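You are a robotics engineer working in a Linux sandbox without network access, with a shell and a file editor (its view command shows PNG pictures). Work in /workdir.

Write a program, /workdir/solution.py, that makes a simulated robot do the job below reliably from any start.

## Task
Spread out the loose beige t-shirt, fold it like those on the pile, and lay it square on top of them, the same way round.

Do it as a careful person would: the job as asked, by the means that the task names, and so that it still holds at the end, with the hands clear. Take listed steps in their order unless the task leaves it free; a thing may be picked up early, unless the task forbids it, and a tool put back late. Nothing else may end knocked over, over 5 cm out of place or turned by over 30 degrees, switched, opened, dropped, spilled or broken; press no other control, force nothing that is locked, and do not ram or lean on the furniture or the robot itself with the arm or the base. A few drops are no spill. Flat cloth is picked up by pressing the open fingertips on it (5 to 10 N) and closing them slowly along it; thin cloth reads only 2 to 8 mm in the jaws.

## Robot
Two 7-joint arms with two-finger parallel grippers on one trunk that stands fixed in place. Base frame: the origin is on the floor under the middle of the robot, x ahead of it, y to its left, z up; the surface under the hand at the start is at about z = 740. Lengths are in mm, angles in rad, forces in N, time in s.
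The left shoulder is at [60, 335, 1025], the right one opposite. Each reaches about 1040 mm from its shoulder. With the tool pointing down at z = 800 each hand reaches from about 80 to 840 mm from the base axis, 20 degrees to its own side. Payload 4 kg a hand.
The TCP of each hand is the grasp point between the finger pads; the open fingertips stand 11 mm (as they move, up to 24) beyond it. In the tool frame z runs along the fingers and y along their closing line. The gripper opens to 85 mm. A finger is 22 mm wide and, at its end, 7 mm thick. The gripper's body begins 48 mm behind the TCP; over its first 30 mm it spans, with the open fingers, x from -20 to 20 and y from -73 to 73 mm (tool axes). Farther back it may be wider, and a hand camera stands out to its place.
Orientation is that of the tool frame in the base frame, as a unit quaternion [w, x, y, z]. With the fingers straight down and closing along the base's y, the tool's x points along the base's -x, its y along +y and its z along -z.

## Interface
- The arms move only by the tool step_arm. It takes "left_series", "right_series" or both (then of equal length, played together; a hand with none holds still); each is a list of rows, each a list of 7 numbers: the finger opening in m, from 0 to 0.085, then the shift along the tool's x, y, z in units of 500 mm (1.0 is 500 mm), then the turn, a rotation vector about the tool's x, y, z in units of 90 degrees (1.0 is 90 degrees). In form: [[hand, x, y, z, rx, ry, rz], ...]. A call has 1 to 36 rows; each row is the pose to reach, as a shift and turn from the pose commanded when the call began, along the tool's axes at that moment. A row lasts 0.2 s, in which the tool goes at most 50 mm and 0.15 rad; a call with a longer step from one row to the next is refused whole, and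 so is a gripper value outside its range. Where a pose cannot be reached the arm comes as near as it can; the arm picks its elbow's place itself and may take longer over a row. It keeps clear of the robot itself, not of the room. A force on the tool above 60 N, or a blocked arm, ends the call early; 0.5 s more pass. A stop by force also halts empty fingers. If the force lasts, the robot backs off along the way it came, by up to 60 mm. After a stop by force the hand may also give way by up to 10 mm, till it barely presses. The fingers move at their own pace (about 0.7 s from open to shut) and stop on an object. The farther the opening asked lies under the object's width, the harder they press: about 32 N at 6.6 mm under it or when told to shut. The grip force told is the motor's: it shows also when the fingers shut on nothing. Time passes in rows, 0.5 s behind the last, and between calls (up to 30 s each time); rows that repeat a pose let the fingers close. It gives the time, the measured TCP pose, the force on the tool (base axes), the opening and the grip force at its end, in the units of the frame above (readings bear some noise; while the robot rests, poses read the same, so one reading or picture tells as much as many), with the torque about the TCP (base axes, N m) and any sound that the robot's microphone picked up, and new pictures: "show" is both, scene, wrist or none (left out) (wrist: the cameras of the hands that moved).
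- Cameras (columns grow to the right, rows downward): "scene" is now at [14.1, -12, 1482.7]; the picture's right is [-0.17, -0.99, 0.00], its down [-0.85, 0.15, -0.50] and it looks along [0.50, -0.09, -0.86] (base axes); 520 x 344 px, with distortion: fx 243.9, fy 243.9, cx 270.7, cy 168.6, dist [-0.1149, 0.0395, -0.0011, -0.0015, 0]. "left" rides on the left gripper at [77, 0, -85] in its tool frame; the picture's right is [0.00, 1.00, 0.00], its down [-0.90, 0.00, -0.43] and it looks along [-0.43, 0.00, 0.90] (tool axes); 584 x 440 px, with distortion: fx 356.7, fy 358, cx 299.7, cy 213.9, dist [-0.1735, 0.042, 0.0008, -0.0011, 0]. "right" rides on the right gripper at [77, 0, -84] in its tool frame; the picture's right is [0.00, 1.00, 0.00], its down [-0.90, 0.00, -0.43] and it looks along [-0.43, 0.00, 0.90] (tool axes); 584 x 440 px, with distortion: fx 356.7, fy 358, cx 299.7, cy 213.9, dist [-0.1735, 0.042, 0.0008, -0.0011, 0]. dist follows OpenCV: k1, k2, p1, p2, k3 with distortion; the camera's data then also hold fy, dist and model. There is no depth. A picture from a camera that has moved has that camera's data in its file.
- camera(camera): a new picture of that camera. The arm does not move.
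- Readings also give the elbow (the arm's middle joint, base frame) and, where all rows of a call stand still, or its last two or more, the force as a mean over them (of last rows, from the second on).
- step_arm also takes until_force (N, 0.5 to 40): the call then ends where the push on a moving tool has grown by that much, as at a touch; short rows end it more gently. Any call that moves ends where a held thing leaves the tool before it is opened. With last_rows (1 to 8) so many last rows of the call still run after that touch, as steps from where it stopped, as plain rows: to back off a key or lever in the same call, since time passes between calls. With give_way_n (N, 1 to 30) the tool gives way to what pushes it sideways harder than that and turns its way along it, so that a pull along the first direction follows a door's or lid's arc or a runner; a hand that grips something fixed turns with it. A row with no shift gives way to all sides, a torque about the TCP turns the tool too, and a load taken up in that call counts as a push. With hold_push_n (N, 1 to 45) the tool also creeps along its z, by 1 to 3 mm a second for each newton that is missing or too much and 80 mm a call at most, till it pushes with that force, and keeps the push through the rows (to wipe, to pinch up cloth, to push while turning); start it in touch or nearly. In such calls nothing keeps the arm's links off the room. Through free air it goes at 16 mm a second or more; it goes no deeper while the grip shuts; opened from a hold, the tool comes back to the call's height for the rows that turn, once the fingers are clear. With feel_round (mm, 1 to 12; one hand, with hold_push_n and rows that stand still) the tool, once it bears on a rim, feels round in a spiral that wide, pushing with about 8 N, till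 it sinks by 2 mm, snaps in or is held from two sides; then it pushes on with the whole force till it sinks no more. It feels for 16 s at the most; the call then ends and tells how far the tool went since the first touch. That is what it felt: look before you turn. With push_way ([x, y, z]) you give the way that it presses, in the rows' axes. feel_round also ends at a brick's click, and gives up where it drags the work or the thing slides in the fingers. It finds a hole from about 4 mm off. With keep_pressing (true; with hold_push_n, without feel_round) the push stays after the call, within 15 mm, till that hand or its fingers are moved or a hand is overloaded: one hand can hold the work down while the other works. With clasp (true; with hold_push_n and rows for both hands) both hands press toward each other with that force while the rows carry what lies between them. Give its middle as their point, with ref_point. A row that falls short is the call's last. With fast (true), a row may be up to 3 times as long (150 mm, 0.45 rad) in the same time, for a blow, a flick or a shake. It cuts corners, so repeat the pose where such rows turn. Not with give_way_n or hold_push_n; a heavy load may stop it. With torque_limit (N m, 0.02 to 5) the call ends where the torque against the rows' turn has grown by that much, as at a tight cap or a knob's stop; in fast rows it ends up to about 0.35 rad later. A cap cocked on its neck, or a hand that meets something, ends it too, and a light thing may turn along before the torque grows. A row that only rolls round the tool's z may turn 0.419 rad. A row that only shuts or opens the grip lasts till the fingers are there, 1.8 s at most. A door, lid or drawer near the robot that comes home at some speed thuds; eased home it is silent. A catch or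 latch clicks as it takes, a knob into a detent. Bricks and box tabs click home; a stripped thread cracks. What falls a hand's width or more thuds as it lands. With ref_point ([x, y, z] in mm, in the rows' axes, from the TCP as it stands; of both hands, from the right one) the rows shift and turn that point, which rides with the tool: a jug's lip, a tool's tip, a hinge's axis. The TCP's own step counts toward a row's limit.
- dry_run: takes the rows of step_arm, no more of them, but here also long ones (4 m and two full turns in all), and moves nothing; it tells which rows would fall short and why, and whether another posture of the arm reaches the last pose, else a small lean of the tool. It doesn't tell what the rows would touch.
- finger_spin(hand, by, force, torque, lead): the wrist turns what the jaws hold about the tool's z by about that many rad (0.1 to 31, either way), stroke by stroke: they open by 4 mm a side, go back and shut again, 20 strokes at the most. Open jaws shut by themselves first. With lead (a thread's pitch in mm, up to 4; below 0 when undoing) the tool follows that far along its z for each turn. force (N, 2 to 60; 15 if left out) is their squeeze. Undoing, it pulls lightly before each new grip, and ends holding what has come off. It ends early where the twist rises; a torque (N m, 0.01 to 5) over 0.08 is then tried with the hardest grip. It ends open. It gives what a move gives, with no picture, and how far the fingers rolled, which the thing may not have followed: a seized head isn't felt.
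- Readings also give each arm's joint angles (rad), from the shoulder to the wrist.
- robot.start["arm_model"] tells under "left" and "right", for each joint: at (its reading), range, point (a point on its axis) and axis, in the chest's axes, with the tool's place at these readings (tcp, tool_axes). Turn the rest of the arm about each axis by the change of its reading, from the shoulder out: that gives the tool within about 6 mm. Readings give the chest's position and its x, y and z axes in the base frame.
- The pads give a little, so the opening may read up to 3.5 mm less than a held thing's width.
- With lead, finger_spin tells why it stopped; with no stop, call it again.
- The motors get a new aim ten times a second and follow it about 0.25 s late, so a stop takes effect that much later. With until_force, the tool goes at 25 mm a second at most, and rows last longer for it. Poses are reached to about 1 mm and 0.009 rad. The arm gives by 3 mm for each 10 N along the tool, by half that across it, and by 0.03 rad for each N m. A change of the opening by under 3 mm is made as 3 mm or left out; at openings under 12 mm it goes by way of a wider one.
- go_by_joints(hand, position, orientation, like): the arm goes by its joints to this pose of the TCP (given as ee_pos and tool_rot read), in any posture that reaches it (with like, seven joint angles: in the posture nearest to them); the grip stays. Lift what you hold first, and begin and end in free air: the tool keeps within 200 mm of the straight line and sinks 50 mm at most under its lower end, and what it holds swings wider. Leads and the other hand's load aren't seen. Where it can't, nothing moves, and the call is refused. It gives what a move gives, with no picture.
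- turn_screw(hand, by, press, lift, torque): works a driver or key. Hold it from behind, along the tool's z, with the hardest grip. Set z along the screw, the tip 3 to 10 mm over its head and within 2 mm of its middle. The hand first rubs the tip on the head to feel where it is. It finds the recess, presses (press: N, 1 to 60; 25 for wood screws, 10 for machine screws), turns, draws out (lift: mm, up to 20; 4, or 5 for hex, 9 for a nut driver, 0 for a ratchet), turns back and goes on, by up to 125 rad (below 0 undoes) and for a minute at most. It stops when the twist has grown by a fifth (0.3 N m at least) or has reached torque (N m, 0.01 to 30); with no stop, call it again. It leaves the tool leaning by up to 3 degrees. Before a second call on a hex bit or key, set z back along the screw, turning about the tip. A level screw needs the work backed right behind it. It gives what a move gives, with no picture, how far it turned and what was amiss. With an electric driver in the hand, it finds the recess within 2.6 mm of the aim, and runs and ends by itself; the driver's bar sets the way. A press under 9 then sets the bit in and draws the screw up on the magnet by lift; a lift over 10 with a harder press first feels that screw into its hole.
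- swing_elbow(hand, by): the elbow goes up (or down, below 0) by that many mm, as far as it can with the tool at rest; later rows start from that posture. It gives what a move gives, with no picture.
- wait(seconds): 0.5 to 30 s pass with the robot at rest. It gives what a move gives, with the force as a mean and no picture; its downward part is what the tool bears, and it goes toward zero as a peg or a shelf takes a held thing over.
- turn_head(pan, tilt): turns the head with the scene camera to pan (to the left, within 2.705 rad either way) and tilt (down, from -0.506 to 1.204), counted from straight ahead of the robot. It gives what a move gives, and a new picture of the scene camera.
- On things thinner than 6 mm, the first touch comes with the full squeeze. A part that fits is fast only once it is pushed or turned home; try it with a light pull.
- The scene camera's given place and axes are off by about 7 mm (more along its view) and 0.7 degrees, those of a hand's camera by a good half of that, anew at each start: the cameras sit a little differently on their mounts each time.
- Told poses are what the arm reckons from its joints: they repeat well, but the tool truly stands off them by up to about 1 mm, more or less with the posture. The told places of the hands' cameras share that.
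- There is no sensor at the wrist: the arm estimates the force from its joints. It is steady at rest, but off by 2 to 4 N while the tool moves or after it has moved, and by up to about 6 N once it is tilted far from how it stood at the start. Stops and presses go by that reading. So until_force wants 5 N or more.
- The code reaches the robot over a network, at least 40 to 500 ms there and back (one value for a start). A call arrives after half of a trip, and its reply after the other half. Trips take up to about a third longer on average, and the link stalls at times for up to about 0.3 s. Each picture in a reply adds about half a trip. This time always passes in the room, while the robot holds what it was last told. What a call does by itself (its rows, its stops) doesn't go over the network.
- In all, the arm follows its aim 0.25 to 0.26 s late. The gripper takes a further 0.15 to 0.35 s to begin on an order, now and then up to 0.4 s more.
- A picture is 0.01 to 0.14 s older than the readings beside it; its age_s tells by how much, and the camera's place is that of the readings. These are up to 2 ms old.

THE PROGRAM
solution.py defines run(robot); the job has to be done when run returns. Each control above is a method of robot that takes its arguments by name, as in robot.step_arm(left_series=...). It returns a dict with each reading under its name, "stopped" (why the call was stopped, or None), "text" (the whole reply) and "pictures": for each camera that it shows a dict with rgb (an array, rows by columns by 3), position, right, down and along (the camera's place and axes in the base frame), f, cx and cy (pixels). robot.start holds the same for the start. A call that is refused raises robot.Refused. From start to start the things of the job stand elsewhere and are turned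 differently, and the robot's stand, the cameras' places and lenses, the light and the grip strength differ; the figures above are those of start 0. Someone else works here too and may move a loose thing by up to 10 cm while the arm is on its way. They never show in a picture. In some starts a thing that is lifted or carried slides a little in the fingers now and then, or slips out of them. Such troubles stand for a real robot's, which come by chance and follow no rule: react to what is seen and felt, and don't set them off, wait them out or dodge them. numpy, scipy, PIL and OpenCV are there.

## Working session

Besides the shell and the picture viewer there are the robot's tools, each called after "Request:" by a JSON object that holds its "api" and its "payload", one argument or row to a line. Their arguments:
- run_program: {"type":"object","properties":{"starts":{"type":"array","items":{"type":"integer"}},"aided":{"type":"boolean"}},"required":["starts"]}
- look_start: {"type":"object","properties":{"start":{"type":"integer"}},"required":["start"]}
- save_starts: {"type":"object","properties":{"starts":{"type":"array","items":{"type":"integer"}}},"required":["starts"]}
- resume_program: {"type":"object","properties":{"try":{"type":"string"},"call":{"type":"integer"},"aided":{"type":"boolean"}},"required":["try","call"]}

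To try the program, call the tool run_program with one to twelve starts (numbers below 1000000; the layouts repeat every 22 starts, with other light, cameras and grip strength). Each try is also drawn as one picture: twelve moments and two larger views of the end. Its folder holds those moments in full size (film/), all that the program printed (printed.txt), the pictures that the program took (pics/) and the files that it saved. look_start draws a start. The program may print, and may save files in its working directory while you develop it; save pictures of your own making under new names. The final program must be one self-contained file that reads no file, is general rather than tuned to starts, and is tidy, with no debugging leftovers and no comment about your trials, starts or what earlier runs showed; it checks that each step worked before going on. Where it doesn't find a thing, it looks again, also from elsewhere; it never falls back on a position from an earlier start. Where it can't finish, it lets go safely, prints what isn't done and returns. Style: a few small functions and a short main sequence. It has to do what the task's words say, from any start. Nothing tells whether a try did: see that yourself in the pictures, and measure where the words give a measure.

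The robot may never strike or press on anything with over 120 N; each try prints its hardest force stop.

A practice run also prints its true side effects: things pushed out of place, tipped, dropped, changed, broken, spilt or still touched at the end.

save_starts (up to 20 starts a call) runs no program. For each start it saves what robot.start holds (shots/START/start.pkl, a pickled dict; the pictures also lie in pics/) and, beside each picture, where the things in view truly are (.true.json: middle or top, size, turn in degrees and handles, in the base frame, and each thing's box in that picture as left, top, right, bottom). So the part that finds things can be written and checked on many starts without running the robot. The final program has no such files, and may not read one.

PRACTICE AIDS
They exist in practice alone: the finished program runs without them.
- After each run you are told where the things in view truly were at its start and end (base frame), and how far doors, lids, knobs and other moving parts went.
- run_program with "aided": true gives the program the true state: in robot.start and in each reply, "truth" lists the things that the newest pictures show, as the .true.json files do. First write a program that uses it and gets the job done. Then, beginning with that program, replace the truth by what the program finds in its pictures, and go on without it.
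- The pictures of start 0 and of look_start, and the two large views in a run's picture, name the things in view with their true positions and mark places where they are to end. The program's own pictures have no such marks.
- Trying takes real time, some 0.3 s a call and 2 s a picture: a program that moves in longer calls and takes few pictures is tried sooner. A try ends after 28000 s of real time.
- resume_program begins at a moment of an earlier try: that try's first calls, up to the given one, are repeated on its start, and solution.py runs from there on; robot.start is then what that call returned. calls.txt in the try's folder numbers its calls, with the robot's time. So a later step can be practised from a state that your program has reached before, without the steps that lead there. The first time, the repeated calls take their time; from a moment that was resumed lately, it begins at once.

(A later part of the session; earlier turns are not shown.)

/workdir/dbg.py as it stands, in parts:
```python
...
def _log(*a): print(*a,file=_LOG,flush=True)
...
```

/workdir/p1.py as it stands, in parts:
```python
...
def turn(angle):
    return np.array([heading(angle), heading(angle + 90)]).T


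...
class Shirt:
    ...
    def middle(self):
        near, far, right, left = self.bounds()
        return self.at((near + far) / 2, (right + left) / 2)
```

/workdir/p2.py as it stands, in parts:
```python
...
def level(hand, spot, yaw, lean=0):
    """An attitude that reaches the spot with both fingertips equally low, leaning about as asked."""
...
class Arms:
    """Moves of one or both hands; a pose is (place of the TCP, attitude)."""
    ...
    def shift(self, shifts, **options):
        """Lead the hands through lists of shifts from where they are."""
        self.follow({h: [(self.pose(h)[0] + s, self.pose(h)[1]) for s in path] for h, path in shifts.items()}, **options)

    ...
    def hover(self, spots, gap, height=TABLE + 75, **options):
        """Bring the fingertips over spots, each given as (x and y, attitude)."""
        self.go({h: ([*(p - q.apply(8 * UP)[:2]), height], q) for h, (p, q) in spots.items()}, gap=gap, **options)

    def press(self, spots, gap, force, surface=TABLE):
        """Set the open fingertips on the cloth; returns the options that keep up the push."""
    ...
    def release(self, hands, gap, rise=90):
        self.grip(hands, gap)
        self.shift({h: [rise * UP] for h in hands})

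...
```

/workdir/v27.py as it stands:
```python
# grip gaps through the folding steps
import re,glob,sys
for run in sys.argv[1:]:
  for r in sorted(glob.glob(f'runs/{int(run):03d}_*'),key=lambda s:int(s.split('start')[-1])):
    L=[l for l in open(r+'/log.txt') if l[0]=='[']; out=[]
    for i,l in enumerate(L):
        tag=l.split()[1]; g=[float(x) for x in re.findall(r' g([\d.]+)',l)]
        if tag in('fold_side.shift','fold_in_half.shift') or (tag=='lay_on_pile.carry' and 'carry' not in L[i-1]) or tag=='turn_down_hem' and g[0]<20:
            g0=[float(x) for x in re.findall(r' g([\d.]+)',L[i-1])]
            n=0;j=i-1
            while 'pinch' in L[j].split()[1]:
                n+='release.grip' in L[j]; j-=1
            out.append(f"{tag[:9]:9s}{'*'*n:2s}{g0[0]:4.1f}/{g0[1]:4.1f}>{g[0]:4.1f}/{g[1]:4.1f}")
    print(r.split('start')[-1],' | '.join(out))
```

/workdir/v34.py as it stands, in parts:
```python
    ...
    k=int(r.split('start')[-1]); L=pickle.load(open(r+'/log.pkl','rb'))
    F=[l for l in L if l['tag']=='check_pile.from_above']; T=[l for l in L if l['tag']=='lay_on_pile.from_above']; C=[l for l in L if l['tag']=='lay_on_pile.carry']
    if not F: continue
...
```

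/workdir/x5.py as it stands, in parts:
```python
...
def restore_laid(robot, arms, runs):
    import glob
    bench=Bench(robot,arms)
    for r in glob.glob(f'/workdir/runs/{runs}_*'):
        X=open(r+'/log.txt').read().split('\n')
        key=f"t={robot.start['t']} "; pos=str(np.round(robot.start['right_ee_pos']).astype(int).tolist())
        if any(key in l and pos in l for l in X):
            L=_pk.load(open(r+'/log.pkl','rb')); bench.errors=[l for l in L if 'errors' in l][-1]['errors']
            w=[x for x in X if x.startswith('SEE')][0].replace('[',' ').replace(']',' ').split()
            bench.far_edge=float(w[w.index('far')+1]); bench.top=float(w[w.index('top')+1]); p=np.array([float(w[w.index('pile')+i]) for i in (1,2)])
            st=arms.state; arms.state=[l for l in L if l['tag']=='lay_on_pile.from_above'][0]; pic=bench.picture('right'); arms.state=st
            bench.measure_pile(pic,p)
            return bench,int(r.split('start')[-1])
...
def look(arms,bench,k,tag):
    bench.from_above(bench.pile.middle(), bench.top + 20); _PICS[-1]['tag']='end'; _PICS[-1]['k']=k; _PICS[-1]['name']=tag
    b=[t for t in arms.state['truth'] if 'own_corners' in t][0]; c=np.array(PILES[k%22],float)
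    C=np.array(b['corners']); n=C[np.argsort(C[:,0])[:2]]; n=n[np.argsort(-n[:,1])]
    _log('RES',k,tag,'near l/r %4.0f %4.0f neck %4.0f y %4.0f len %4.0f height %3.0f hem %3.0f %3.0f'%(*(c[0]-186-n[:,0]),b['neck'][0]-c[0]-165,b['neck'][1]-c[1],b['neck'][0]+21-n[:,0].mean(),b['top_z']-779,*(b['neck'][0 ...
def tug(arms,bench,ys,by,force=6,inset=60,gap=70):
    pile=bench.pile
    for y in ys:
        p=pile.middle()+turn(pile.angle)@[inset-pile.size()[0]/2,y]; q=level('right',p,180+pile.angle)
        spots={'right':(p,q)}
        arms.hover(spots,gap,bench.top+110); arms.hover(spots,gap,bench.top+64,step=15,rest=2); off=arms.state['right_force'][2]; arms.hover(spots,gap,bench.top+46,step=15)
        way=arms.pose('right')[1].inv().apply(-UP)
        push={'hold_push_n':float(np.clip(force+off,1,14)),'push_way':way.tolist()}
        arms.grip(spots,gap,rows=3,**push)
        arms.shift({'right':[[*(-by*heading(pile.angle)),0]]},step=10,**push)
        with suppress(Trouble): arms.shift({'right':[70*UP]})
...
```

View /workdir/pics/s.png

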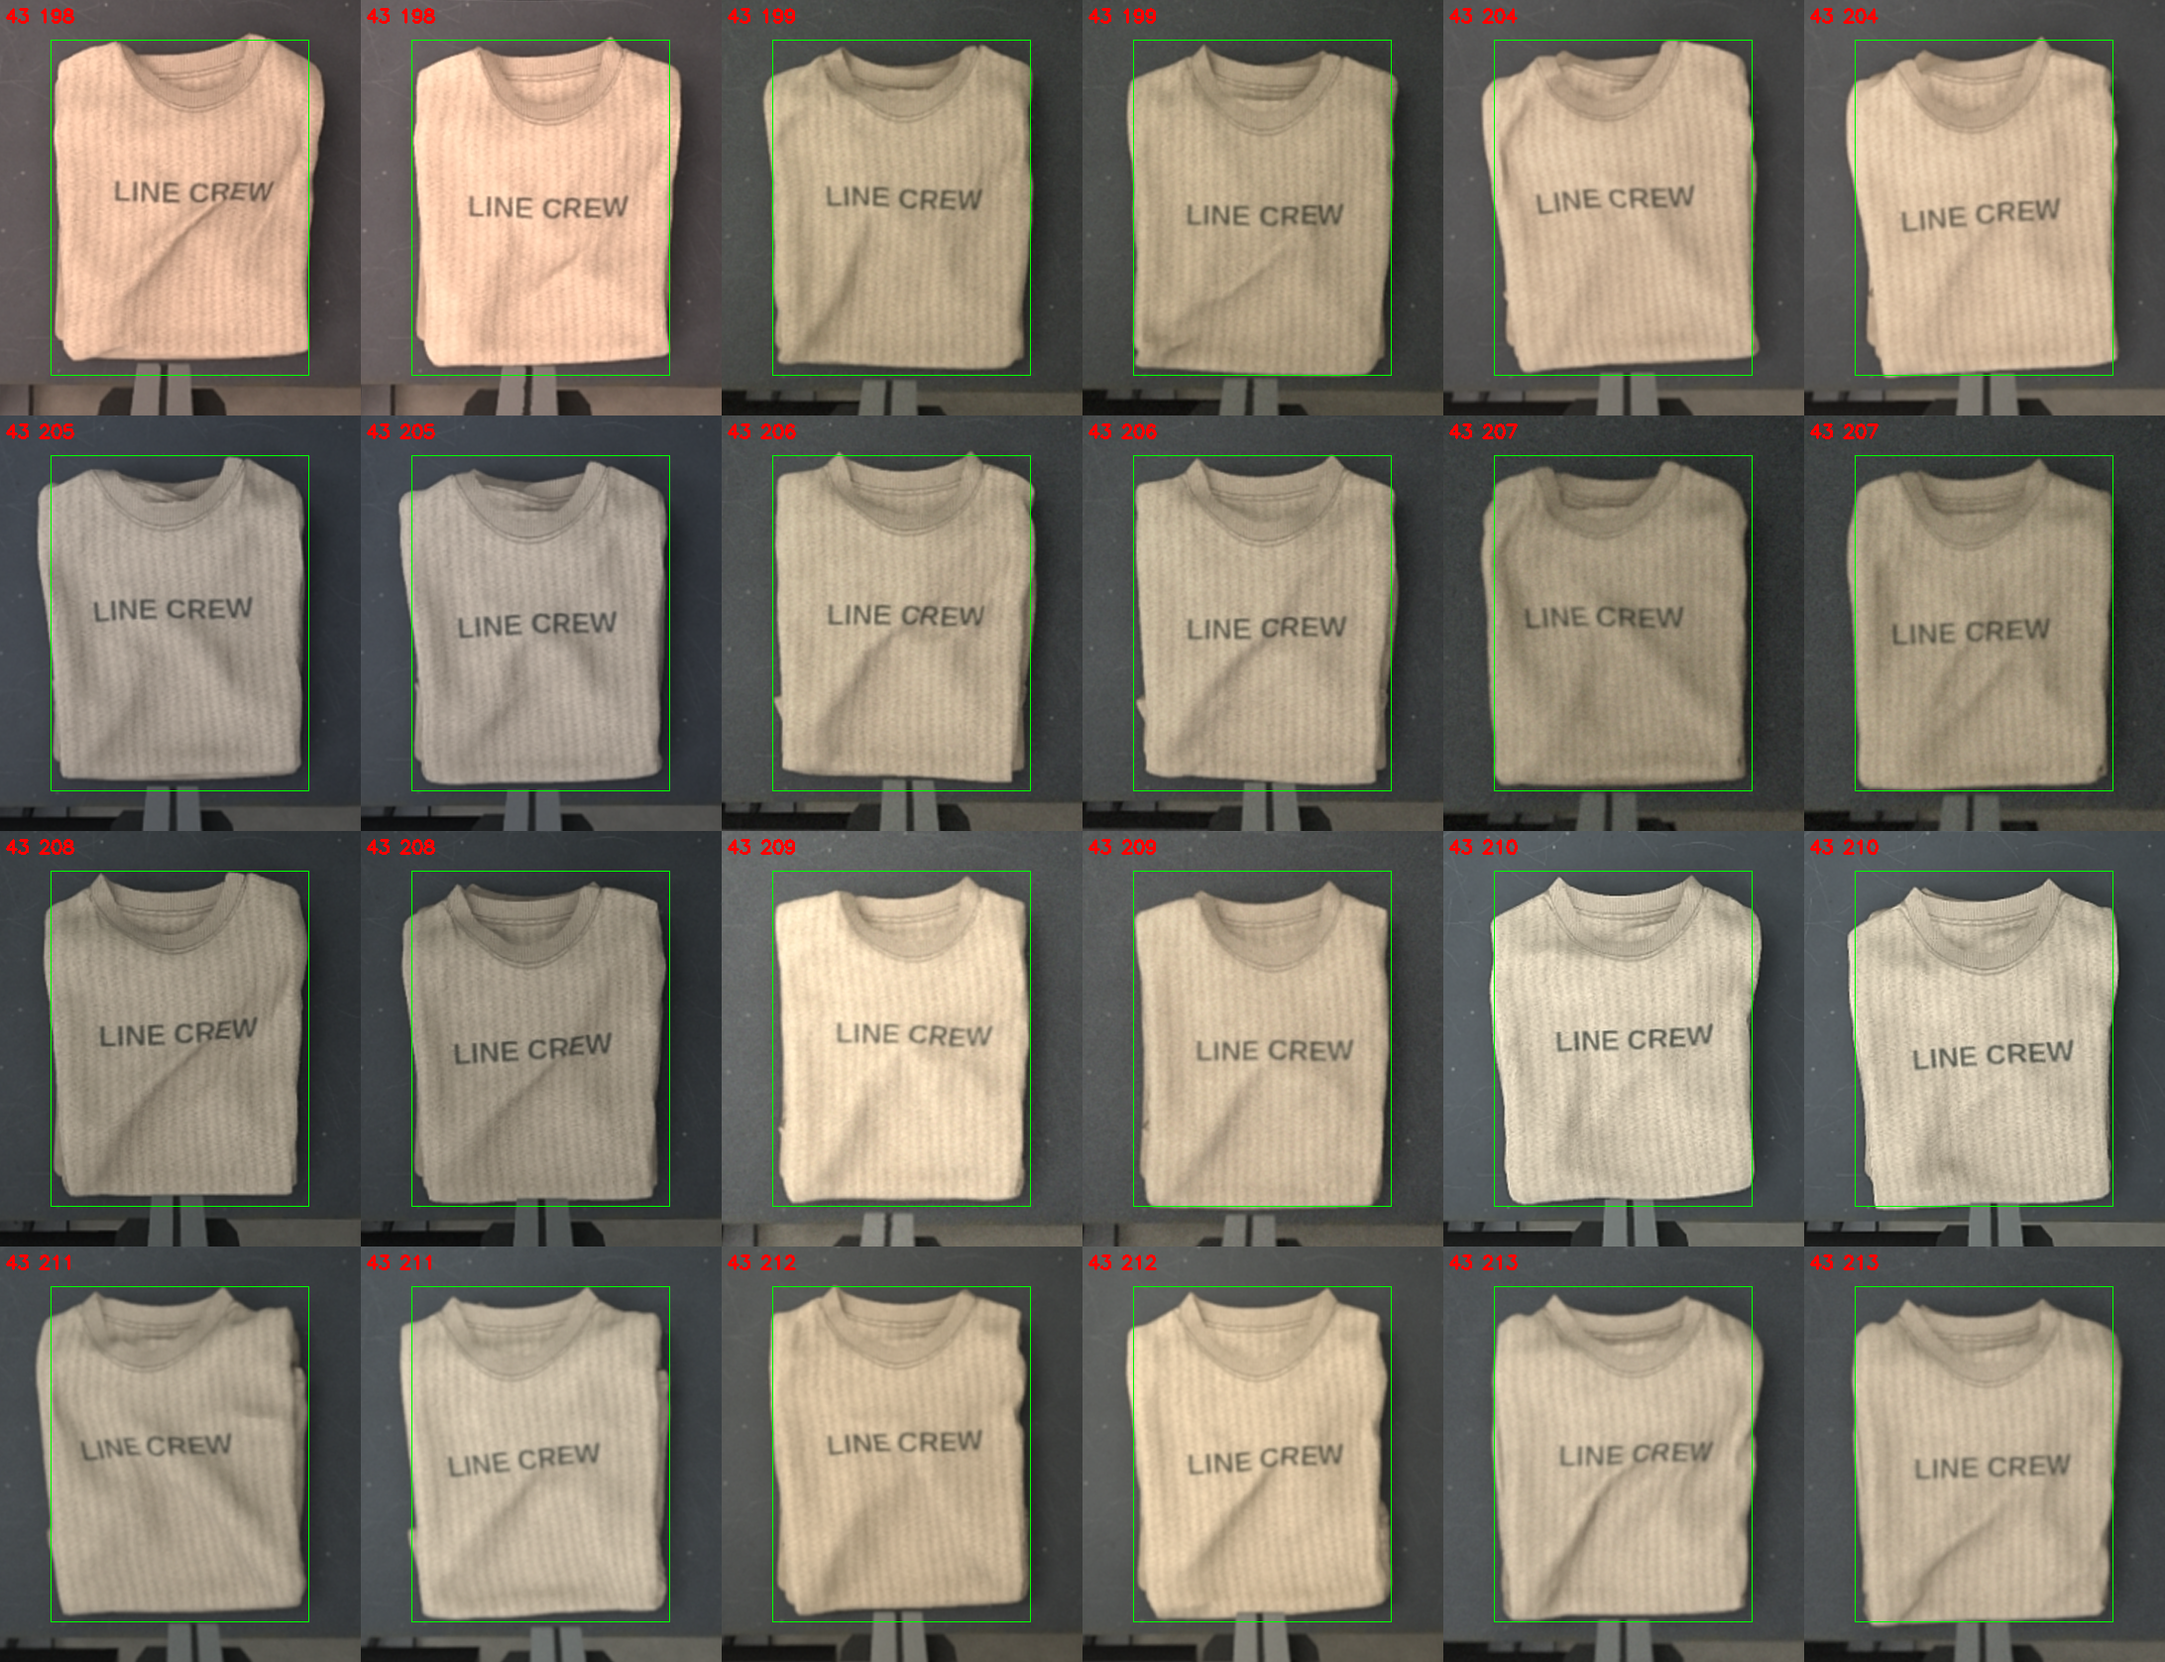

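```bash
cd /workdir && sed -i "s/F=\[l for l in L if l\['tag'\]=='check_pile.from_above'\]/F=[l for l in L if l['tag'] in('end','check_pile.from_above')]/" v34.py v32.py && python v34.py 43; python v32.py 43; python v31.py 43; grep -h "^SEE folded" runs/043_*/log.txt | cut -c1-160; python v27.py 43
```

```text
198 hang  251  238  234 | neck   93   90   95 | near y    2 >  -15 | neck y    2 >   -1 | air: neck   94  -30 centre  -14  -90 y   -0
199 hang  247  237  238 | neck  100   84   88 | near y   -7 >    2 | neck y   -8 >  -10 | air: neck   94  -28 centre  -10  -92 y   -4
204 hang  246  234  234 | neck  100   88  100 | near y   14 >  -11 | neck y   -4 >   14 | air: neck   96  -23 centre  -12  -88 y    4
205 hang  245  230  230 | neck  102   82   83 | near y   -2 >   -6 | neck y   -3 >    8 | air: neck   91  -29 centre   -8  -87 y    2
206 hang  255  243  244 | neck   88   91   93 | near y    2 >    3 | neck y   -7 >   -4 | air: neck   94   -8 centre  -14  -94 y   -0
207 hang  245  226  227 | neck  103   95  103 | near y    5 >   -0 | neck y   14 >   12 | air: neck   99  -14 centre  -12  -84 y    0
208 hang  254  242  243 | neck   91   87   92 | near y    4 >   -8 | neck y    2 >    4 | air: neck   96  -24 centre  -18  -92 y   -1
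209 hang  250  235  238 | neck   95   88   97 | near y   -5 >  -10 | neck y   -6 >   -3 | air: neck   93  -13 centre  -11  -93 y   -2
210 hang  248  238  240 | neck   94   88   94 | near y   -2 >  -14 | neck y   -8 >   -2 | air: neck   93  -28 centre  -15  -98 y    1
211 hang  246  232  226 | neck  100   96  106 | near y    2 >   -4 | neck y    8 >   24 | air: neck   99  -13 centre   -8  -92 y    0
212 hang  252  240  240 | neck   96   93  100 | near y   -6 >  -15 | neck y   -4 >   -6 | air: neck   99  -10 centre  -10  -94 y   -4
213 hang  256  240  244 | neck   86   82   88 | near y   -4 >   -7 | neck y    8 >    6 | air: neck   88  -24 centre  -14  -98 y    0
run 43 median [249. 237. 238.  95.  88.  94.   0.  -8.  -3.   2.  94. -24. -12. -92.
  -0.]
198 near l/r  -19  -24 neck    0 y    2 | len  365 >  350 | height  42 >  46 | hem  66  73 >  60  52
199 near l/r  -18  -12 neck  -10 y   -7 | len  368 >  347 | height  48 >  50 | hem  74  66 >  46  44
204 near l/r   -5  -25 neck   -3 y   13 | len  366 >  354 | height  47 >  44 | hem  56  76 >  45  60
205 near l/r  -17  -25 neck  -17 y    8 | len  368 >  334 | height  42 >  46 | hem  63  76 >  29  40
206 near l/r  -24   -9 neck    2 y   -1 | len  364 >  358 | height  44 >  46 | hem  62  73 >  53  69
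207 near l/r  -13  -27 neck   -1 y   14 | len  369 >  351 | height  45 >  46 | hem  66  68 >  50  52
208 near l/r  -14  -14 neck   -2 y    8 | len  366 >  356 | height  44 >  48 | hem  88  71 >  64  60
209 near l/r  -11  -21 neck    0 y    0 | len  366 >  356 | height  41 >  46 | hem  73  75 >  50  59
210 near l/r  -10  -26 neck    0 y    2 | len  364 >  354 | height  46 >  46 | hem  70  74 >  59  53
211 near l/r  -10  -38 neck    6 y   25 | len  367 >  354 | height  43 >  54 | hem  62  77 >  50  66
212 near l/r   -7  -25 neck    5 y   -5 | len  368 >  361 | height  44 >  47 | hem  70  73 >  59  62
213 near l/r  -11  -18 neck   -4 y   10 | len  362 >  354 | height  45 >  47 | hem  68  76 >  53  67
run 43 median [-12. -24.  -0.   5. 366. 354.  44.  46.  67.  74.  52.  60.]
198 near  -10 peak   -6 neck   -4 | left   -5 right   -1 | max l   -0 r   11 | size  359  297  table  371  290
199 near  nan peak   -6 neck   -6 | left    3 right   -3 | max l    9 r    7 | size  363  303  table  375  289
204 near  nan peak   -0 neck   -2 | left   -1 right   -7 | max l   14 r    0 | size  365  300  table  378  289
205 near  nan peak   -8 neck   -9 | left   -5 right   -7 | max l    9 r    3 | size  355  298  table  376  290
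206 near  nan peak   -4 neck   -4 | left   -1 right   -6 | max l    5 r    2 | size  367  293  table  376  291
207 near  nan peak   -6 neck   -4 | left   -0 right   -5 | max l    6 r    1 | size  361  293  table  376  288
208 near  nan peak  -15 neck  -12 | left   -5 right   -7 | max l    6 r    2 | size  354  294  table  369  281
209 near  nan peak   -6 neck   -8 | left   -7 right   -6 | max l   -1 r   -0 | size  365  284  table  380  284
210 near  nan peak   -6 neck   -8 | left    5 right   -7 | max l   13 r    6 | size  363  306  table  378  294
211 near  nan peak    2 neck    4 | left    7 right  -10 | max l   15 r   -1 | size  367  300  table  378  288
212 near  nan peak   -2 neck    0 | left   -2 right   -8 | max l    7 r   -1 | size  359  292  table  373  288
213 near  nan peak   -9 neck   -8 | left    2 right   -1 | max l    6 r    9 | size  359  301  table  372  292
run 43 median [ nan  -6.  -5.  -1.  -7.   7.   2. 362. 297. 376. 289.]
SEE folded 3.9 [641.9 -22.2] -1.7 {'left': 136, 'right': 144, 'end': 347} far 948.0 top 764.0 pile [ 471.1 -589.8] [363.2 281.6] 0.4
SEE folded 3.8 [591.   21.4] 0.8 {'left': 147, 'right': 134, 'end': 353} far 902.0 top 764.0 pile [ 420.6 -441.8] [363.3 281.7] 0.6
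SEE folded 3.3 [591.5 -13. ] -3.9 {'left': 137, 'right': 140, 'end': 351} far 900.0 top 768.0 pile [ 422.6 -492.6] [362.5 281.5] 0.9
SEE folded 3.2 [585.6 -20. ] 0.2 {'left': 141, 'right': 138, 'end': 352} far 900.0 top 768.0 pile [ 420.6 -492.1] [360.5 279.9] 0.7
SEE folded 4.0 [586.5  -4.7] -0.8 {'left': 144, 'right': 137, 'end': 350} far 902.0 top 768.0 pile [ 421.4 -490.6] [361.2 280.5] 0.5
SEE folded 2.4 [589.2  36. ] -0.3 {'left': 129, 'right': 152, 'end': 349} far 900.0 top 768.0 pile [ 419.6 -393.3] [361.9 280.9] 0.8
SEE folded 3.6 [587.8   3. ] -1.4 {'left': 132, 'right': 141, 'end': 348} far 900.0 top 768.0 pile [ 420.3 -491.4] [360.2 279.8] 0.8
SEE folded 3.7 [644.3 -40.6] 0.4 {'left': 146, 'right': 131, 'end': 357} far 946.0 top 764.0 pile [ 469.3 -592.4] [361.8 281.4] 0.3
SEE folded 3.6 [594.7 -17.5] -1.1 {'left': 147, 'right': 137, 'end': 351} far 898.0 top 764.0 pile [ 421.2 -491.1] [361.3 281. ] 0.5
SEE folded 3.2 [596.3  -8.3] -1.4 {'left': 134, 'right': 147, 'end': 353} far 898.0 top 764.0 pile [ 422.  -542.3] [362.7 281.6] 0.7
SEE folded 3.5 [594.1 -27. ] 1.5 {'left': 143, 'right': 133, 'end': 352} far 894.0 top 764.0 pile [ 422.1 -539.7] [361.  280.3] 0.8
SEE folded 3.5 [585.9  35.9] -0.3 {'left': 138, 'right': 145, 'end': 345} far 900.0 top 764.0 pile [ 420.4 -391.3] [362.1 281.5] 0.8
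198 turn_down   4.4/ 2.4> 4.4/ 2.4 | fold_side   4.0/ 4.0> 4.0/ 4.0 | fold_side   4.0/ 4.4> 4.0/ 4.4 | fold_in_h   3.6/ 4.0> 3.6/ 3.6 | lay_on_pi   8.0/ 8.8> 7.2/ 8.0
199 turn_down   4.1/ 3.7> 4.1/ 3.7 | fold_side   4.1/ 4.1> 3.7/ 4.1 | fold_side   4.4/ 3.7> 4.1/ 3.7 | fold_in_h   4.1/ 3.7> 4.1/ 3.7 | lay_on_pi   8.9/ 8.1> 8.1/ 7.0
204 turn_down   4.0/ 3.6> 4.0/ 3.2 | fold_side   4.8/ 3.2> 4.8/ 3.2 | fold_side   4.8/ 3.6> 3.2/ 3.6 | fold_in_h   3.2/ 3.6> 3.2/ 3.6 | lay_on_pi   8.8/ 8.0> 8.0/ 7.2
205 turn_down   4.5/ 3.6> 3.9/ 3.6 | fold_side   4.5/ 3.6> 4.5/ 3.6 | fold_side   3.1/ 6.4> 3.1/ 3.6 | fold_in_h   3.6/ 3.9> 3.6/ 3.9 | lay_on_pi   8.1/ 8.7> 7.6/ 7.6
206 turn_down   5.6/ 4.0> 3.6/ 3.6 | fold_side   4.0/ 5.9> 4.0/ 5.9 | fold_side   4.0/ 3.6> 4.3/ 3.6 | fold_in_h   3.6/ 4.0> 3.6/ 3.6 | lay_on_pi   8.2/ 9.2> 7.6/ 8.2
207 turn_down   4.1/ 2.7> 4.1/ 2.7 | fold_side   5.1/ 4.3> 5.7/ 4.3 | fold_side   5.7/ 4.3> 5.1/ 4.3 | fold_in_h   3.5/ 3.5> 3.5/ 3.5 | lay_on_pi   8.1/ 9.2> 7.6/ 8.4
208 turn_down   3.6/ 3.6> 3.6/ 3.2 | fold_side   4.0/ 6.8> 4.0/ 4.0 | fold_side   4.0/ 3.6> 4.0/ 3.6 | fold_in_h   3.6/ 3.6> 3.6/ 3.6 | lay_on_pi   8.8/ 8.4> 8.0/ 8.0
209 turn_down   3.5/ 3.5> 3.5/ 4.1 | fold_side   4.1/ 4.1> 4.1/ 4.1 | fold_side   4.1/ 4.1> 4.3/ 4.1 | fold_in_h   3.5/ 4.1> 3.5/ 3.5 | lay_on_pi   8.1/ 9.2> 7.6/ 8.4
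210 turn_down   4.3/ 3.6> 4.3/ 3.2 | fold_side   4.0/ 4.0> 4.0/ 4.0 | fold_side   4.3/ 3.6> 4.3/ 3.6 | fold_in_h   3.6/ 4.3> 3.6/ 3.6 | lay_on_pi   7.9/ 7.9> 7.6/ 7.2
211 turn_down   3.7/ 4.8> 3.7/ 4.4 | fold_side   6.7/ 4.1> 4.1/ 4.1 | fold_side   4.4/ 4.4> 4.1/ 4.1 | fold_in_h   4.1/ 4.1> 3.7/ 4.1 | lay_on_pi   8.1/ 8.5> 7.8/ 8.1
212 turn_down   3.6/ 3.6> 3.6/ 3.6 | fold_side   3.9/ 5.2> 3.9/ 5.7 | fold_side   3.1/ 5.2> 3.1/ 4.7 | fold_in_h   3.6/ 3.6> 3.6/ 3.6 | lay_on_pi   8.8/ 8.3> 8.1/ 8.1
213 turn_down   4.8/ 5.1> 4.5/ 4.8 | fold_side   3.8/ 3.5> 3.8/ 3.5 | fold_side   4.5/ 4.5> 4.5/ 4.5 | fold_in_h   4.5/ 3.5> 4.5/ 3.2 | lay_on_pi   9.0/ 9.9> 8.0/ 8.0
numpy/_core/fromnumeric.py:3860: RuntimeWarning: Mean of empty slice.
  return _methods._mean(a, axis=axis, dtype=dtype,
numpy/_core/_methods.py:144: RuntimeWarning: invalid value encountered in scalar divide
  ret = ret.dtype.type(ret / rcount)
```

```bash
cd /workdir && cp p2.py p2_043.py && python - <<'E'
s=open('x5.py').read()
s=s[:s.index("def tug(")]+'''def tug(arms,bench,x,ys,by,force=6,gap=40,out=0):
    pile=bench.pile
    for y in ys:
        p=pile.middle()+turn(pile.angle)@[x,y]; spots={'right':(p,level('right',p,180+pile.angle))}
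        arms.hover(spots,gap,bench.top+110); push=arms.press(spots,gap,force,bench.top+(20 if x<0 else 12))
        arms.shift({'right':[[*(turn(pile.angle)@[by,out*np.sign(y)]),0]]},step=6,**push)
        arms.release(['right'],gap+5,70)
def _main(robot):
    arms=Arms(robot); bench,k=restore_laid(robot,arms,'043'); _log('START',k,_tm.ctime())
    tug(arms,bench,130,[-100,100],18); look(arms,bench,k,'f18')
    tug(arms,bench,145,[100,-100],18); look(arms,bench,k,'f36')
'''
open('x5.py','w').write(s)
E
cat p1.py p2.py dbg.py x5.py > solution.py; grep -n "smooth_out\|check_pile" runs/043_start205/log.txt | cut -c1-150
```

```text
137:[122] smooth_out.park t=304.7 real=4 l:[559, 480, 1120] F[1, -1, 1] g29.7 J[-0.6, -0.6, 0.3, 0.1] r:[487, -667, 879] F[1, -1, -3] g30.0 J[-1.5, -1
138:[123] smooth_out.park.unfurl t=307.1 real=2 l:[560, 480, 1120] F[0, -1, 0] g29.7 J[-0.3, 0.0, -0.0, 0.3] r:[487, -667, 879] F[0, -2, -2] g30.0 J[-
139:[124] smooth_out.park t=310.0 real=4 l:[560, 480, 1120] F[-1, 1, 2] g29.7 J[-0.3, 0.0, -0.0, 0.3] r:[560, -482, 1120] F[1, 1, 0] g30.0 J[-0.8, -1.
140:[125] smooth_out.park.unfurl t=314.9 real=4 l:[560, 480, 1120] F[-1, 0, 2] g29.7 J[-0.3, 0.0, -0.0, 0.3] r:[560, -480, 1120] F[-1, -1, 0] g30.0 J[
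141:[126] smooth_out.from_above t=316.7 real=3 l:[560, 480, 1120] F[0, 0, 1] g29.7 J[-0.3, 0.0, -0.0, 0.3] r:[358, -492, 1288] F[0, -1, -2] g0.0 J[-0.
142:[127] smooth_out.smooth_out.park t=318.7 real=2 l:[560, 480, 1120] F[-2, -1, 0] g29.7 J[-0.3, 0.0, -0.0, 0.3] r:[560, -478, 1120] F[0, 1, 0] g0.0 
143:[128] smooth_out.smooth_out.park.unfurl t=319.4 real=1 l:[560, 480, 1120] F[-2, -1, 0] g29.7 J[-0.3, 0.0, -0.0, 0.3] r:[560, -480, 1120] F[-1, 0, 
144:[129] smooth_out.smooth_out.hover t=322.6 real=3 l:[560, 480, 1120] F[-2, -1, 1] g29.7 J[-0.3, 0.0, -0.0, 0.3] r:[302, -566, 878] F[0, 0, 0] g60.5
145:[130] smooth_out.smooth_out.press.hover t=324.3 real=13 l:[560, 480, 1120] F[-2, -1, 2] g29.7 J[-0.3, 0.0, -0.0, 0.3] r:[299, -565, 819] F[-1, 1, 
146:[131] smooth_out.smooth_out.press.grip t=326.3 real=29 l:[560, 480, 1120] F[-1, -1, 1] g29.7 J[-0.3, 0.0, -0.0, 0.3] r:[300, -565, 810] F[-1, 0, 4
147:[132] smooth_out.smooth_out.shift t=327.7 real=22 l:[560, 480, 1120] F[-1, -1, 2] g29.7 J[-0.3, 0.0, -0.0, 0.3] r:[277, -569, 808] F[1, 2, 1] g60.
148:[133] smooth_out.smooth_out.release.grip t=328.6 real=14 l:[560, 480, 1120] F[-1, -1, 1] g29.7 J[-0.3, 0.0, -0.0, 0.3] r:[276, -569, 807] F[1, 1, 
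149:[134] smooth_out.smooth_out.release.shift t=329.7 real=12 l:[560, 480, 1120] F[-1, 0, 1] g29.7 J[-0.3, 0.0, -0.0, 0.3] r:[276, -569, 876] F[0, 1, 
150:[135] smooth_out.smooth_out.hover t=331.0 real=2 l:[560, 480, 1120] F[0, -1, 1] g29.7 J[-0.3, 0.0, -0.0, 0.3] r:[298, -421, 878] F[1, 1, 0] g59.9 
151:[136] smooth_out.smooth_out.press.hover t=332.8 real=10 l:[560, 480, 1120] F[0, -1, 1] g29.7 J[-0.3, 0.0, -0.0, 0.3] r:[299, -421, 819] F[0, 1, 1]
152:[137] smooth_out.smooth_out.press.grip t=334.8 real=21 l:[560, 480, 1120] F[0, -1, 1] g29.7 J[-0.3, 0.0, -0.0, 0.3] r:[300, -420, 811] F[0, 0, 5] 
153:[138] smooth_out.smooth_out.shift t=336.1 real=20 l:[560, 480, 1120] F[0, -1, 1] g29.7 J[-0.3, 0.0, -0.0, 0.3] r:[278, -417, 810] F[2, 0, 4] g59.9
154:[139] smooth_out.smooth_out.release.grip t=338.9 real=33 l:[560, 480, 1120] F[0, -1, 1] g29.7 J[-0.3, 0.0, -0.0, 0.3] r:[279, -417, 810] F[2, 0, 0
155:[140] smooth_out.smooth_out.release.shift t=340.0 real=11 l:[560, 480, 1120] F[0, 0, 2] g29.7 J[-0.3, 0.0, -0.0, 0.3] r:[276, -416, 877] F[1, 0, 1
156:[141] check_pile.from_above t=342.5 real=3 l:[560, 480, 1120] F[0, 1, 1] g29.7 J[-0.3, 0.0, -0.0, 0.3] r:[360, -493, 1288] F[0, -1, -1] g0.0 J[-0.
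```

Request:
{"api": "resume_program", "payload": {
  "try": "043_start205",
  "call": 141,
  "aided": true
}}

```text
start 205: the program ran to its end; ended at 343 s after 0 calls; force stops 0; side effects: none; picture: runs/044_start205/film.png
truly, at the start (base frame, mm): beige t-shirt middle [485.0, 54.0, 745.0], its own corners (two of the hem, then the upper outer ends) [[532.0, 385.0, 748.0], [721.0, -74.0, 742.0], [436.0, -106.0, 752.0], [576.0, 369.0, 741.0]], the middle of its top edge [670.0, -5.0, 742.0], 54% lying open; folded beige t-shirt middle [419.0, -494.0, 769.0], turned -89.0 degrees; folded beige t-shirt middle [436.0, -489.0, 749.0], turned -91.0 degrees
truly, at the end (base frame, mm): beige t-shirt middle [414.0, -494.0, 793.0], its own corners (two of the hem, then the upper outer ends) [[535.0, -423.0, 787.0], [524.0, -539.0, 795.0], [500.0, -433.0, 797.0], [491.0, -545.0, 799.0]], the middle of its top edge [573.0, -484.0, 782.0], 28% lying open; blue laundry tote middle [695.0, 550.0, 782.0], turned 0.0 degrees
```

```bash
cd /workdir; r=$(ls -t runs | head -1); echo $r; cut -c1-240 runs/$r/log.txt | sed 's/l:\[[^J]*J[^]]*\] //' | grep -v "park\|hover\|release"; python v35.py 5 44
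```

```text
044_start205
CRASH Traceback (most recent call last):
  File "solution.py", line 817, in run
    try: _main(_Robot(robot))
         ~~~~~^^^^^^^^^^^^^^^
  File "solution.py", line 849, in _main
    arms=Arms(robot); bench,k=restore_laid(robot,arms,'043'); _log('START',k,_tm.ctime())
                      ^^^^^^^
TypeError: cannot unpack non-iterable NoneType object
Traceback (most recent call last):
  File "/workdir/v35.py", line 16, in <module>
    save('pics/s.png',np.vstack([np.hstack(ims[i:i+cols]) for i in range(0,len(ims),cols)]))
                      ~~~~~~~~~^^^^^^^^^^^^^^^^^^^^^^^^^^^^^^^^^^^^^^^^^^^^^^^^^^^^^^^^^^^^
ValueError: need at least one array to concatenate
```

View /workdir/pics/s.png

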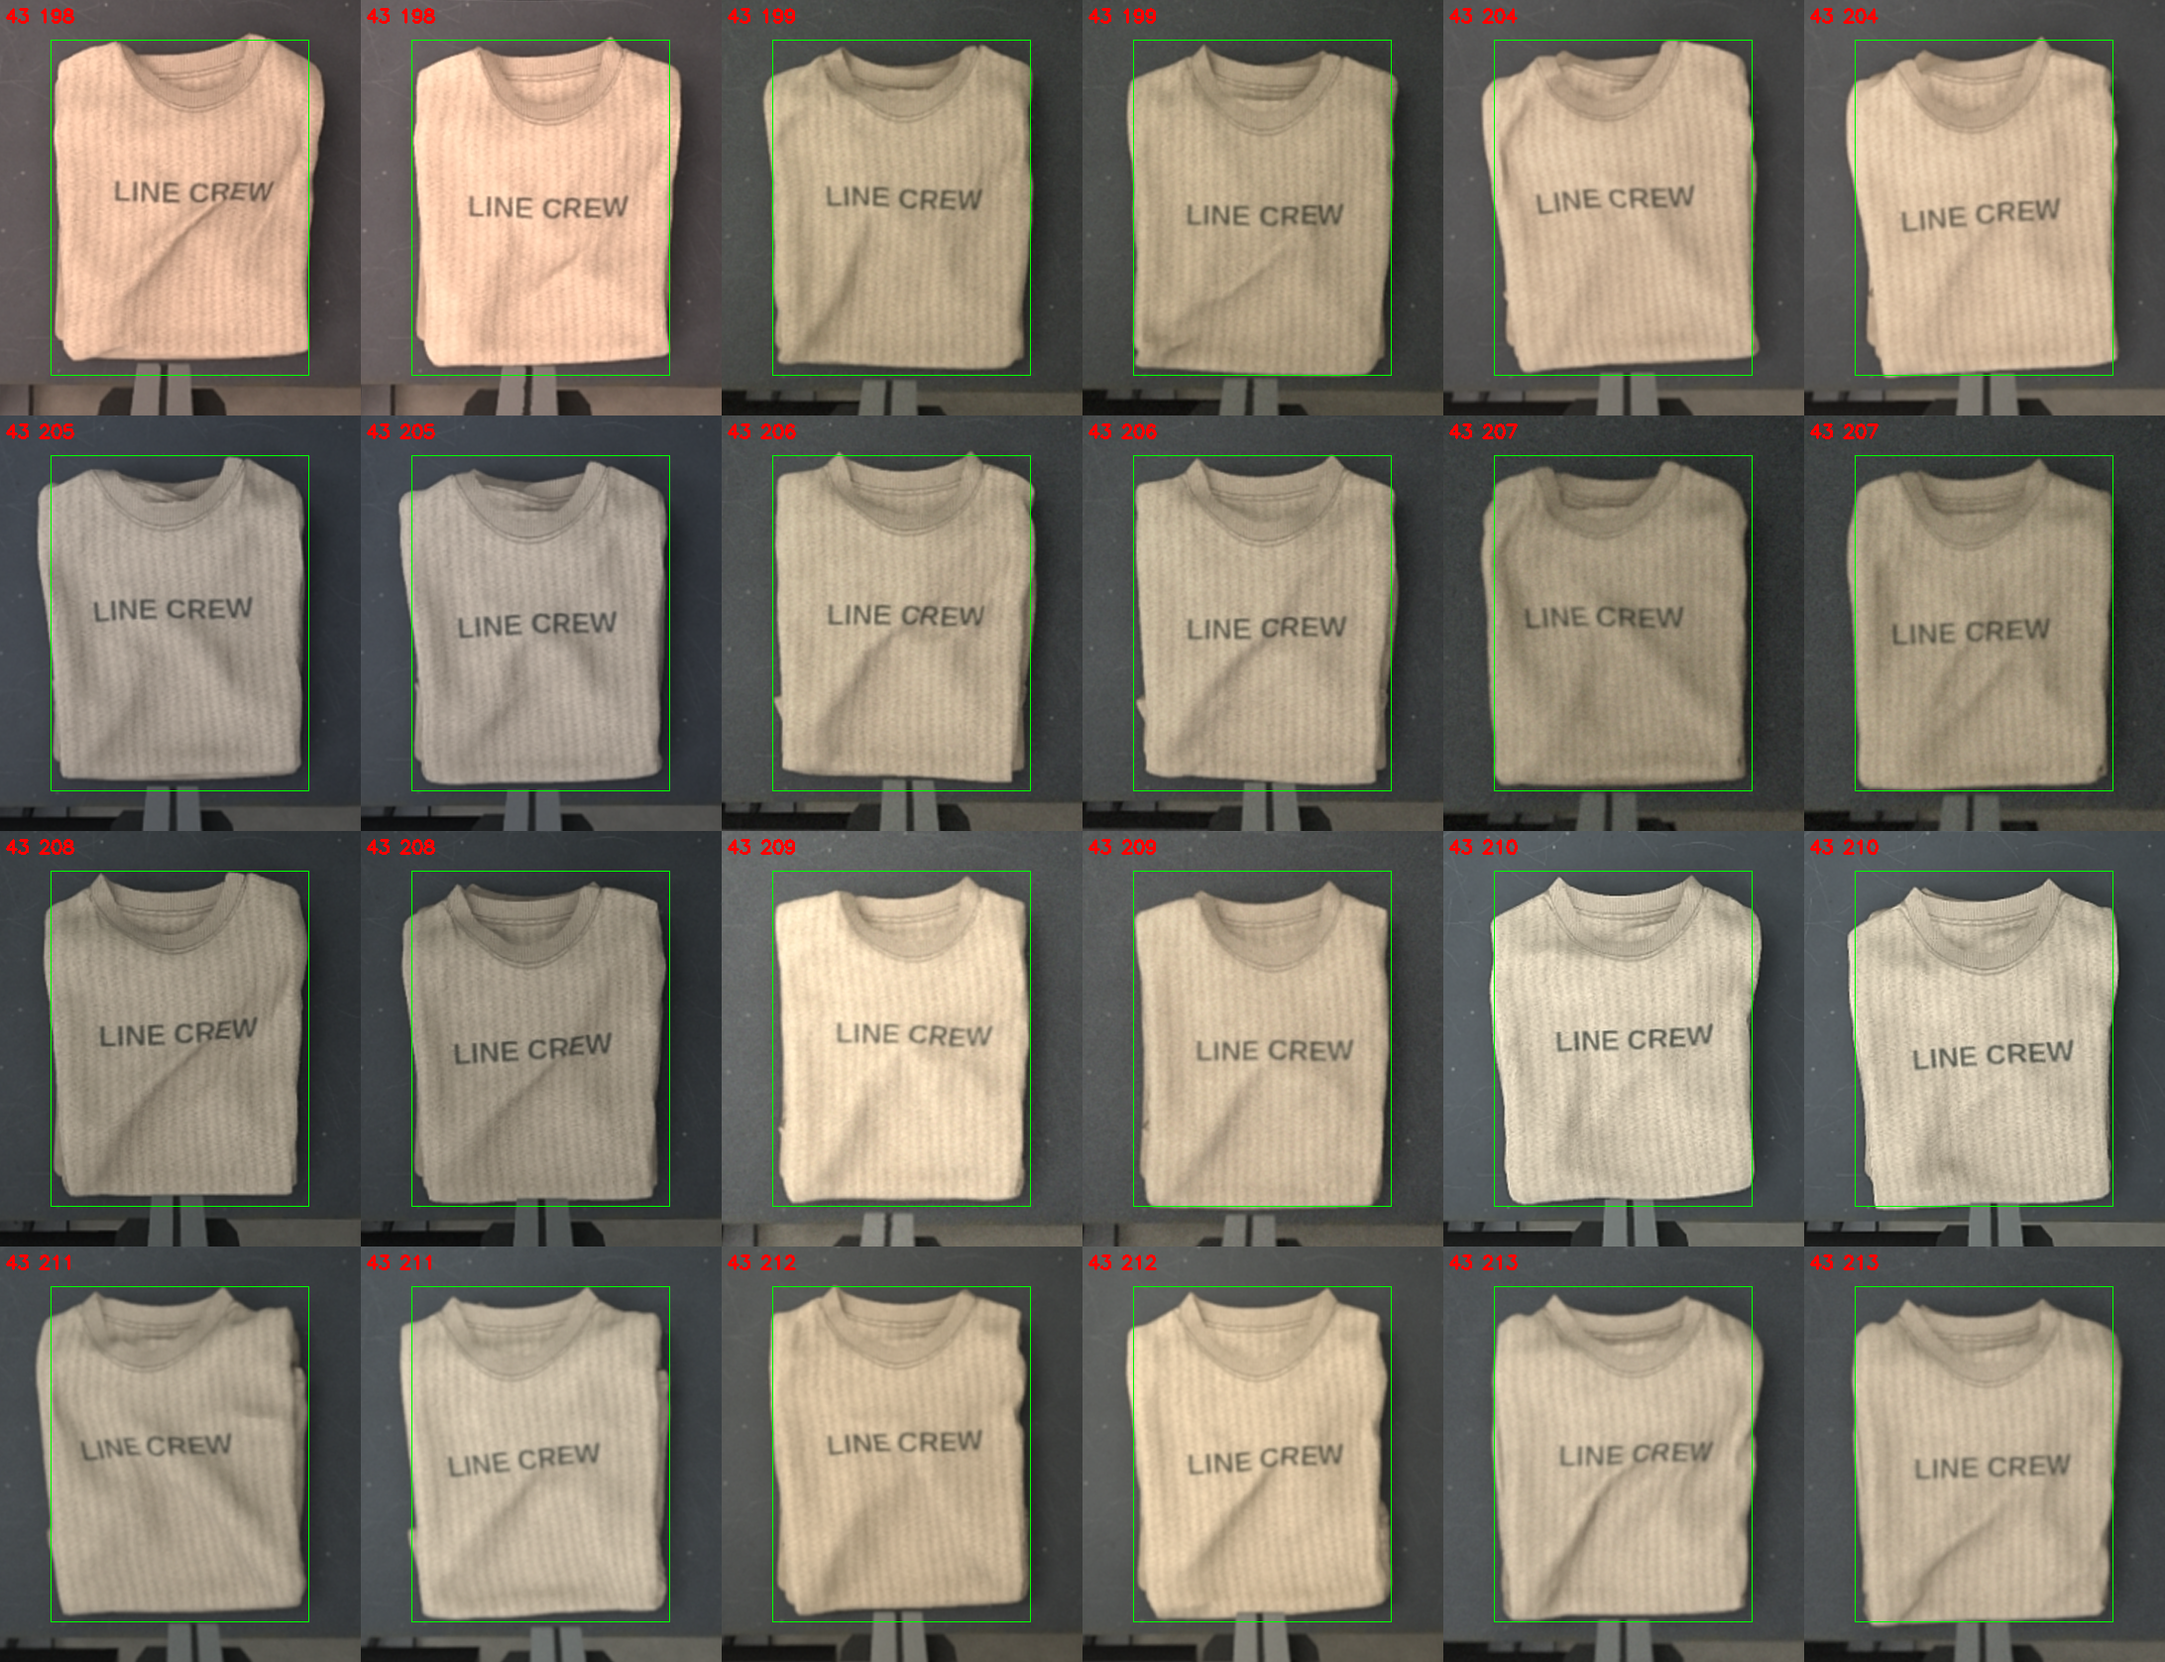

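```bash
cd /workdir && python - <<'E'
s=open('x5.py').read()
s=s.replace("glob.glob(f'/workdir/runs/{runs}_*')","[open('/workdir/cur.txt').read().strip()]").replace("if any(key in l and pos in l for l in X):","if True:")
open('x5.py','w').write(s)
E
echo /workdir/runs/043_start205 > cur.txt; rm pics/s.png; cat p1.py p2.py dbg.py x5.py > solution.py
```

```text
(no output)
```

Request:
{"api": "resume_program", "payload": {
  "try": "043_start205",
  "call": 141,
  "aided": true
}}

```text
start 205: the program ran to its end; ended at 391 s after 26 calls; force stops 0; side effects: none; picture: runs/045_start205/film.png
truly, at the start (base frame, mm): beige t-shirt middle [485.0, 54.0, 745.0], its own corners (two of the hem, then the upper outer ends) [[532.0, 385.0, 748.0], [721.0, -74.0, 742.0], [436.0, -106.0, 752.0], [576.0, 369.0, 741.0]], the middle of its top edge [670.0, -5.0, 742.0], 54% lying open; folded beige t-shirt middle [419.0, -494.0, 769.0], turned -89.0 degrees; folded beige t-shirt middle [436.0, -489.0, 749.0], turned -91.0 degrees
truly, at the end (base frame, mm): beige t-shirt middle [423.0, -494.0, 792.0], its own corners (two of the hem, then the upper outer ends) [[540.0, -424.0, 784.0], [530.0, -540.0, 787.0], [508.0, -435.0, 797.0], [496.0, -544.0, 799.0]], the middle of its top edge [603.0, -481.0, 780.0], 29% lying open; blue laundry tote middle [695.0, 550.0, 782.0], turned 0.0 degrees
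```

```bash
cd /workdir; r=$(ls -t runs | head -1); echo $r; cut -c1-240 runs/$r/log.txt | sed 's/l:\[[^J]*J[^]]*\] //' | grep -v "park\|hover\|release"; python v35.py 2 45
```

```text
045_start205
START 205 Fri Dec 25 03:35:29 2026
[3] tug.press.grip t=349.5 real=13 r:[552, -590, 806] F[-1, 1, 6] g40.0 J[-0.4, 0.1, -0.1, 0.6] 
[4] tug.shift t=350.6 real=9 r:[568, -589, 804] F[-2, 0, 5] g40.0 J[-0.4, 0.1, -0.1, 0.6] 
[9] tug.press.grip t=358.9 real=12 r:[551, -391, 807] F[0, 0, 6] g40.0 J[-0.1, 0.1, -0.1, 0.2] 
[10] tug.shift t=360.0 real=9 r:[568, -391, 805] F[-4, 0, 6] g40.0 J[-0.1, 0.1, -0.1, 0.2] 
[13] look.from_above t=365.9 real=4 r:[359, -492, 1288] F[-1, -1, -1] g0.0 J[-0.4, 0.3, -0.1, 0.6] 
RES 205 f18 near l/r  -15  -22 neck   -3 y   10 len  350 height  39 hem  44  53 near y [ 122. -133.]
[16] tug.press.grip t=374.2 real=11 r:[566, -390, 805] F[1, 0, 5] g40.0 J[-0.1, 0.1, -0.1, 0.2] 
[17] tug.shift t=375.3 real=7 r:[582, -390, 805] F[-3, 0, 4] g40.0 J[-0.1, 0.1, -0.1, 0.2] 
[22] tug.press.grip t=383.8 real=10 r:[568, -590, 805] F[-2, 1, 5] g40.0 J[-0.4, 0.1, -0.1, 0.5] 
[23] tug.shift t=384.9 real=7 r:[584, -590, 804] F[-4, 1, 6] g40.0 J[-0.4, 0.1, -0.1, 0.5] 
[26] look.from_above t=391.0 real=4 r:[361, -494, 1288] F[-1, 0, -1] g0.0 J[-0.5, 0.1, -0.2, 0.6] 
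RES 205 f36 near l/r  -18  -25 neck   19 y   13 len  370 height  40 hem  63  73 near y [ 121. -133.]
```

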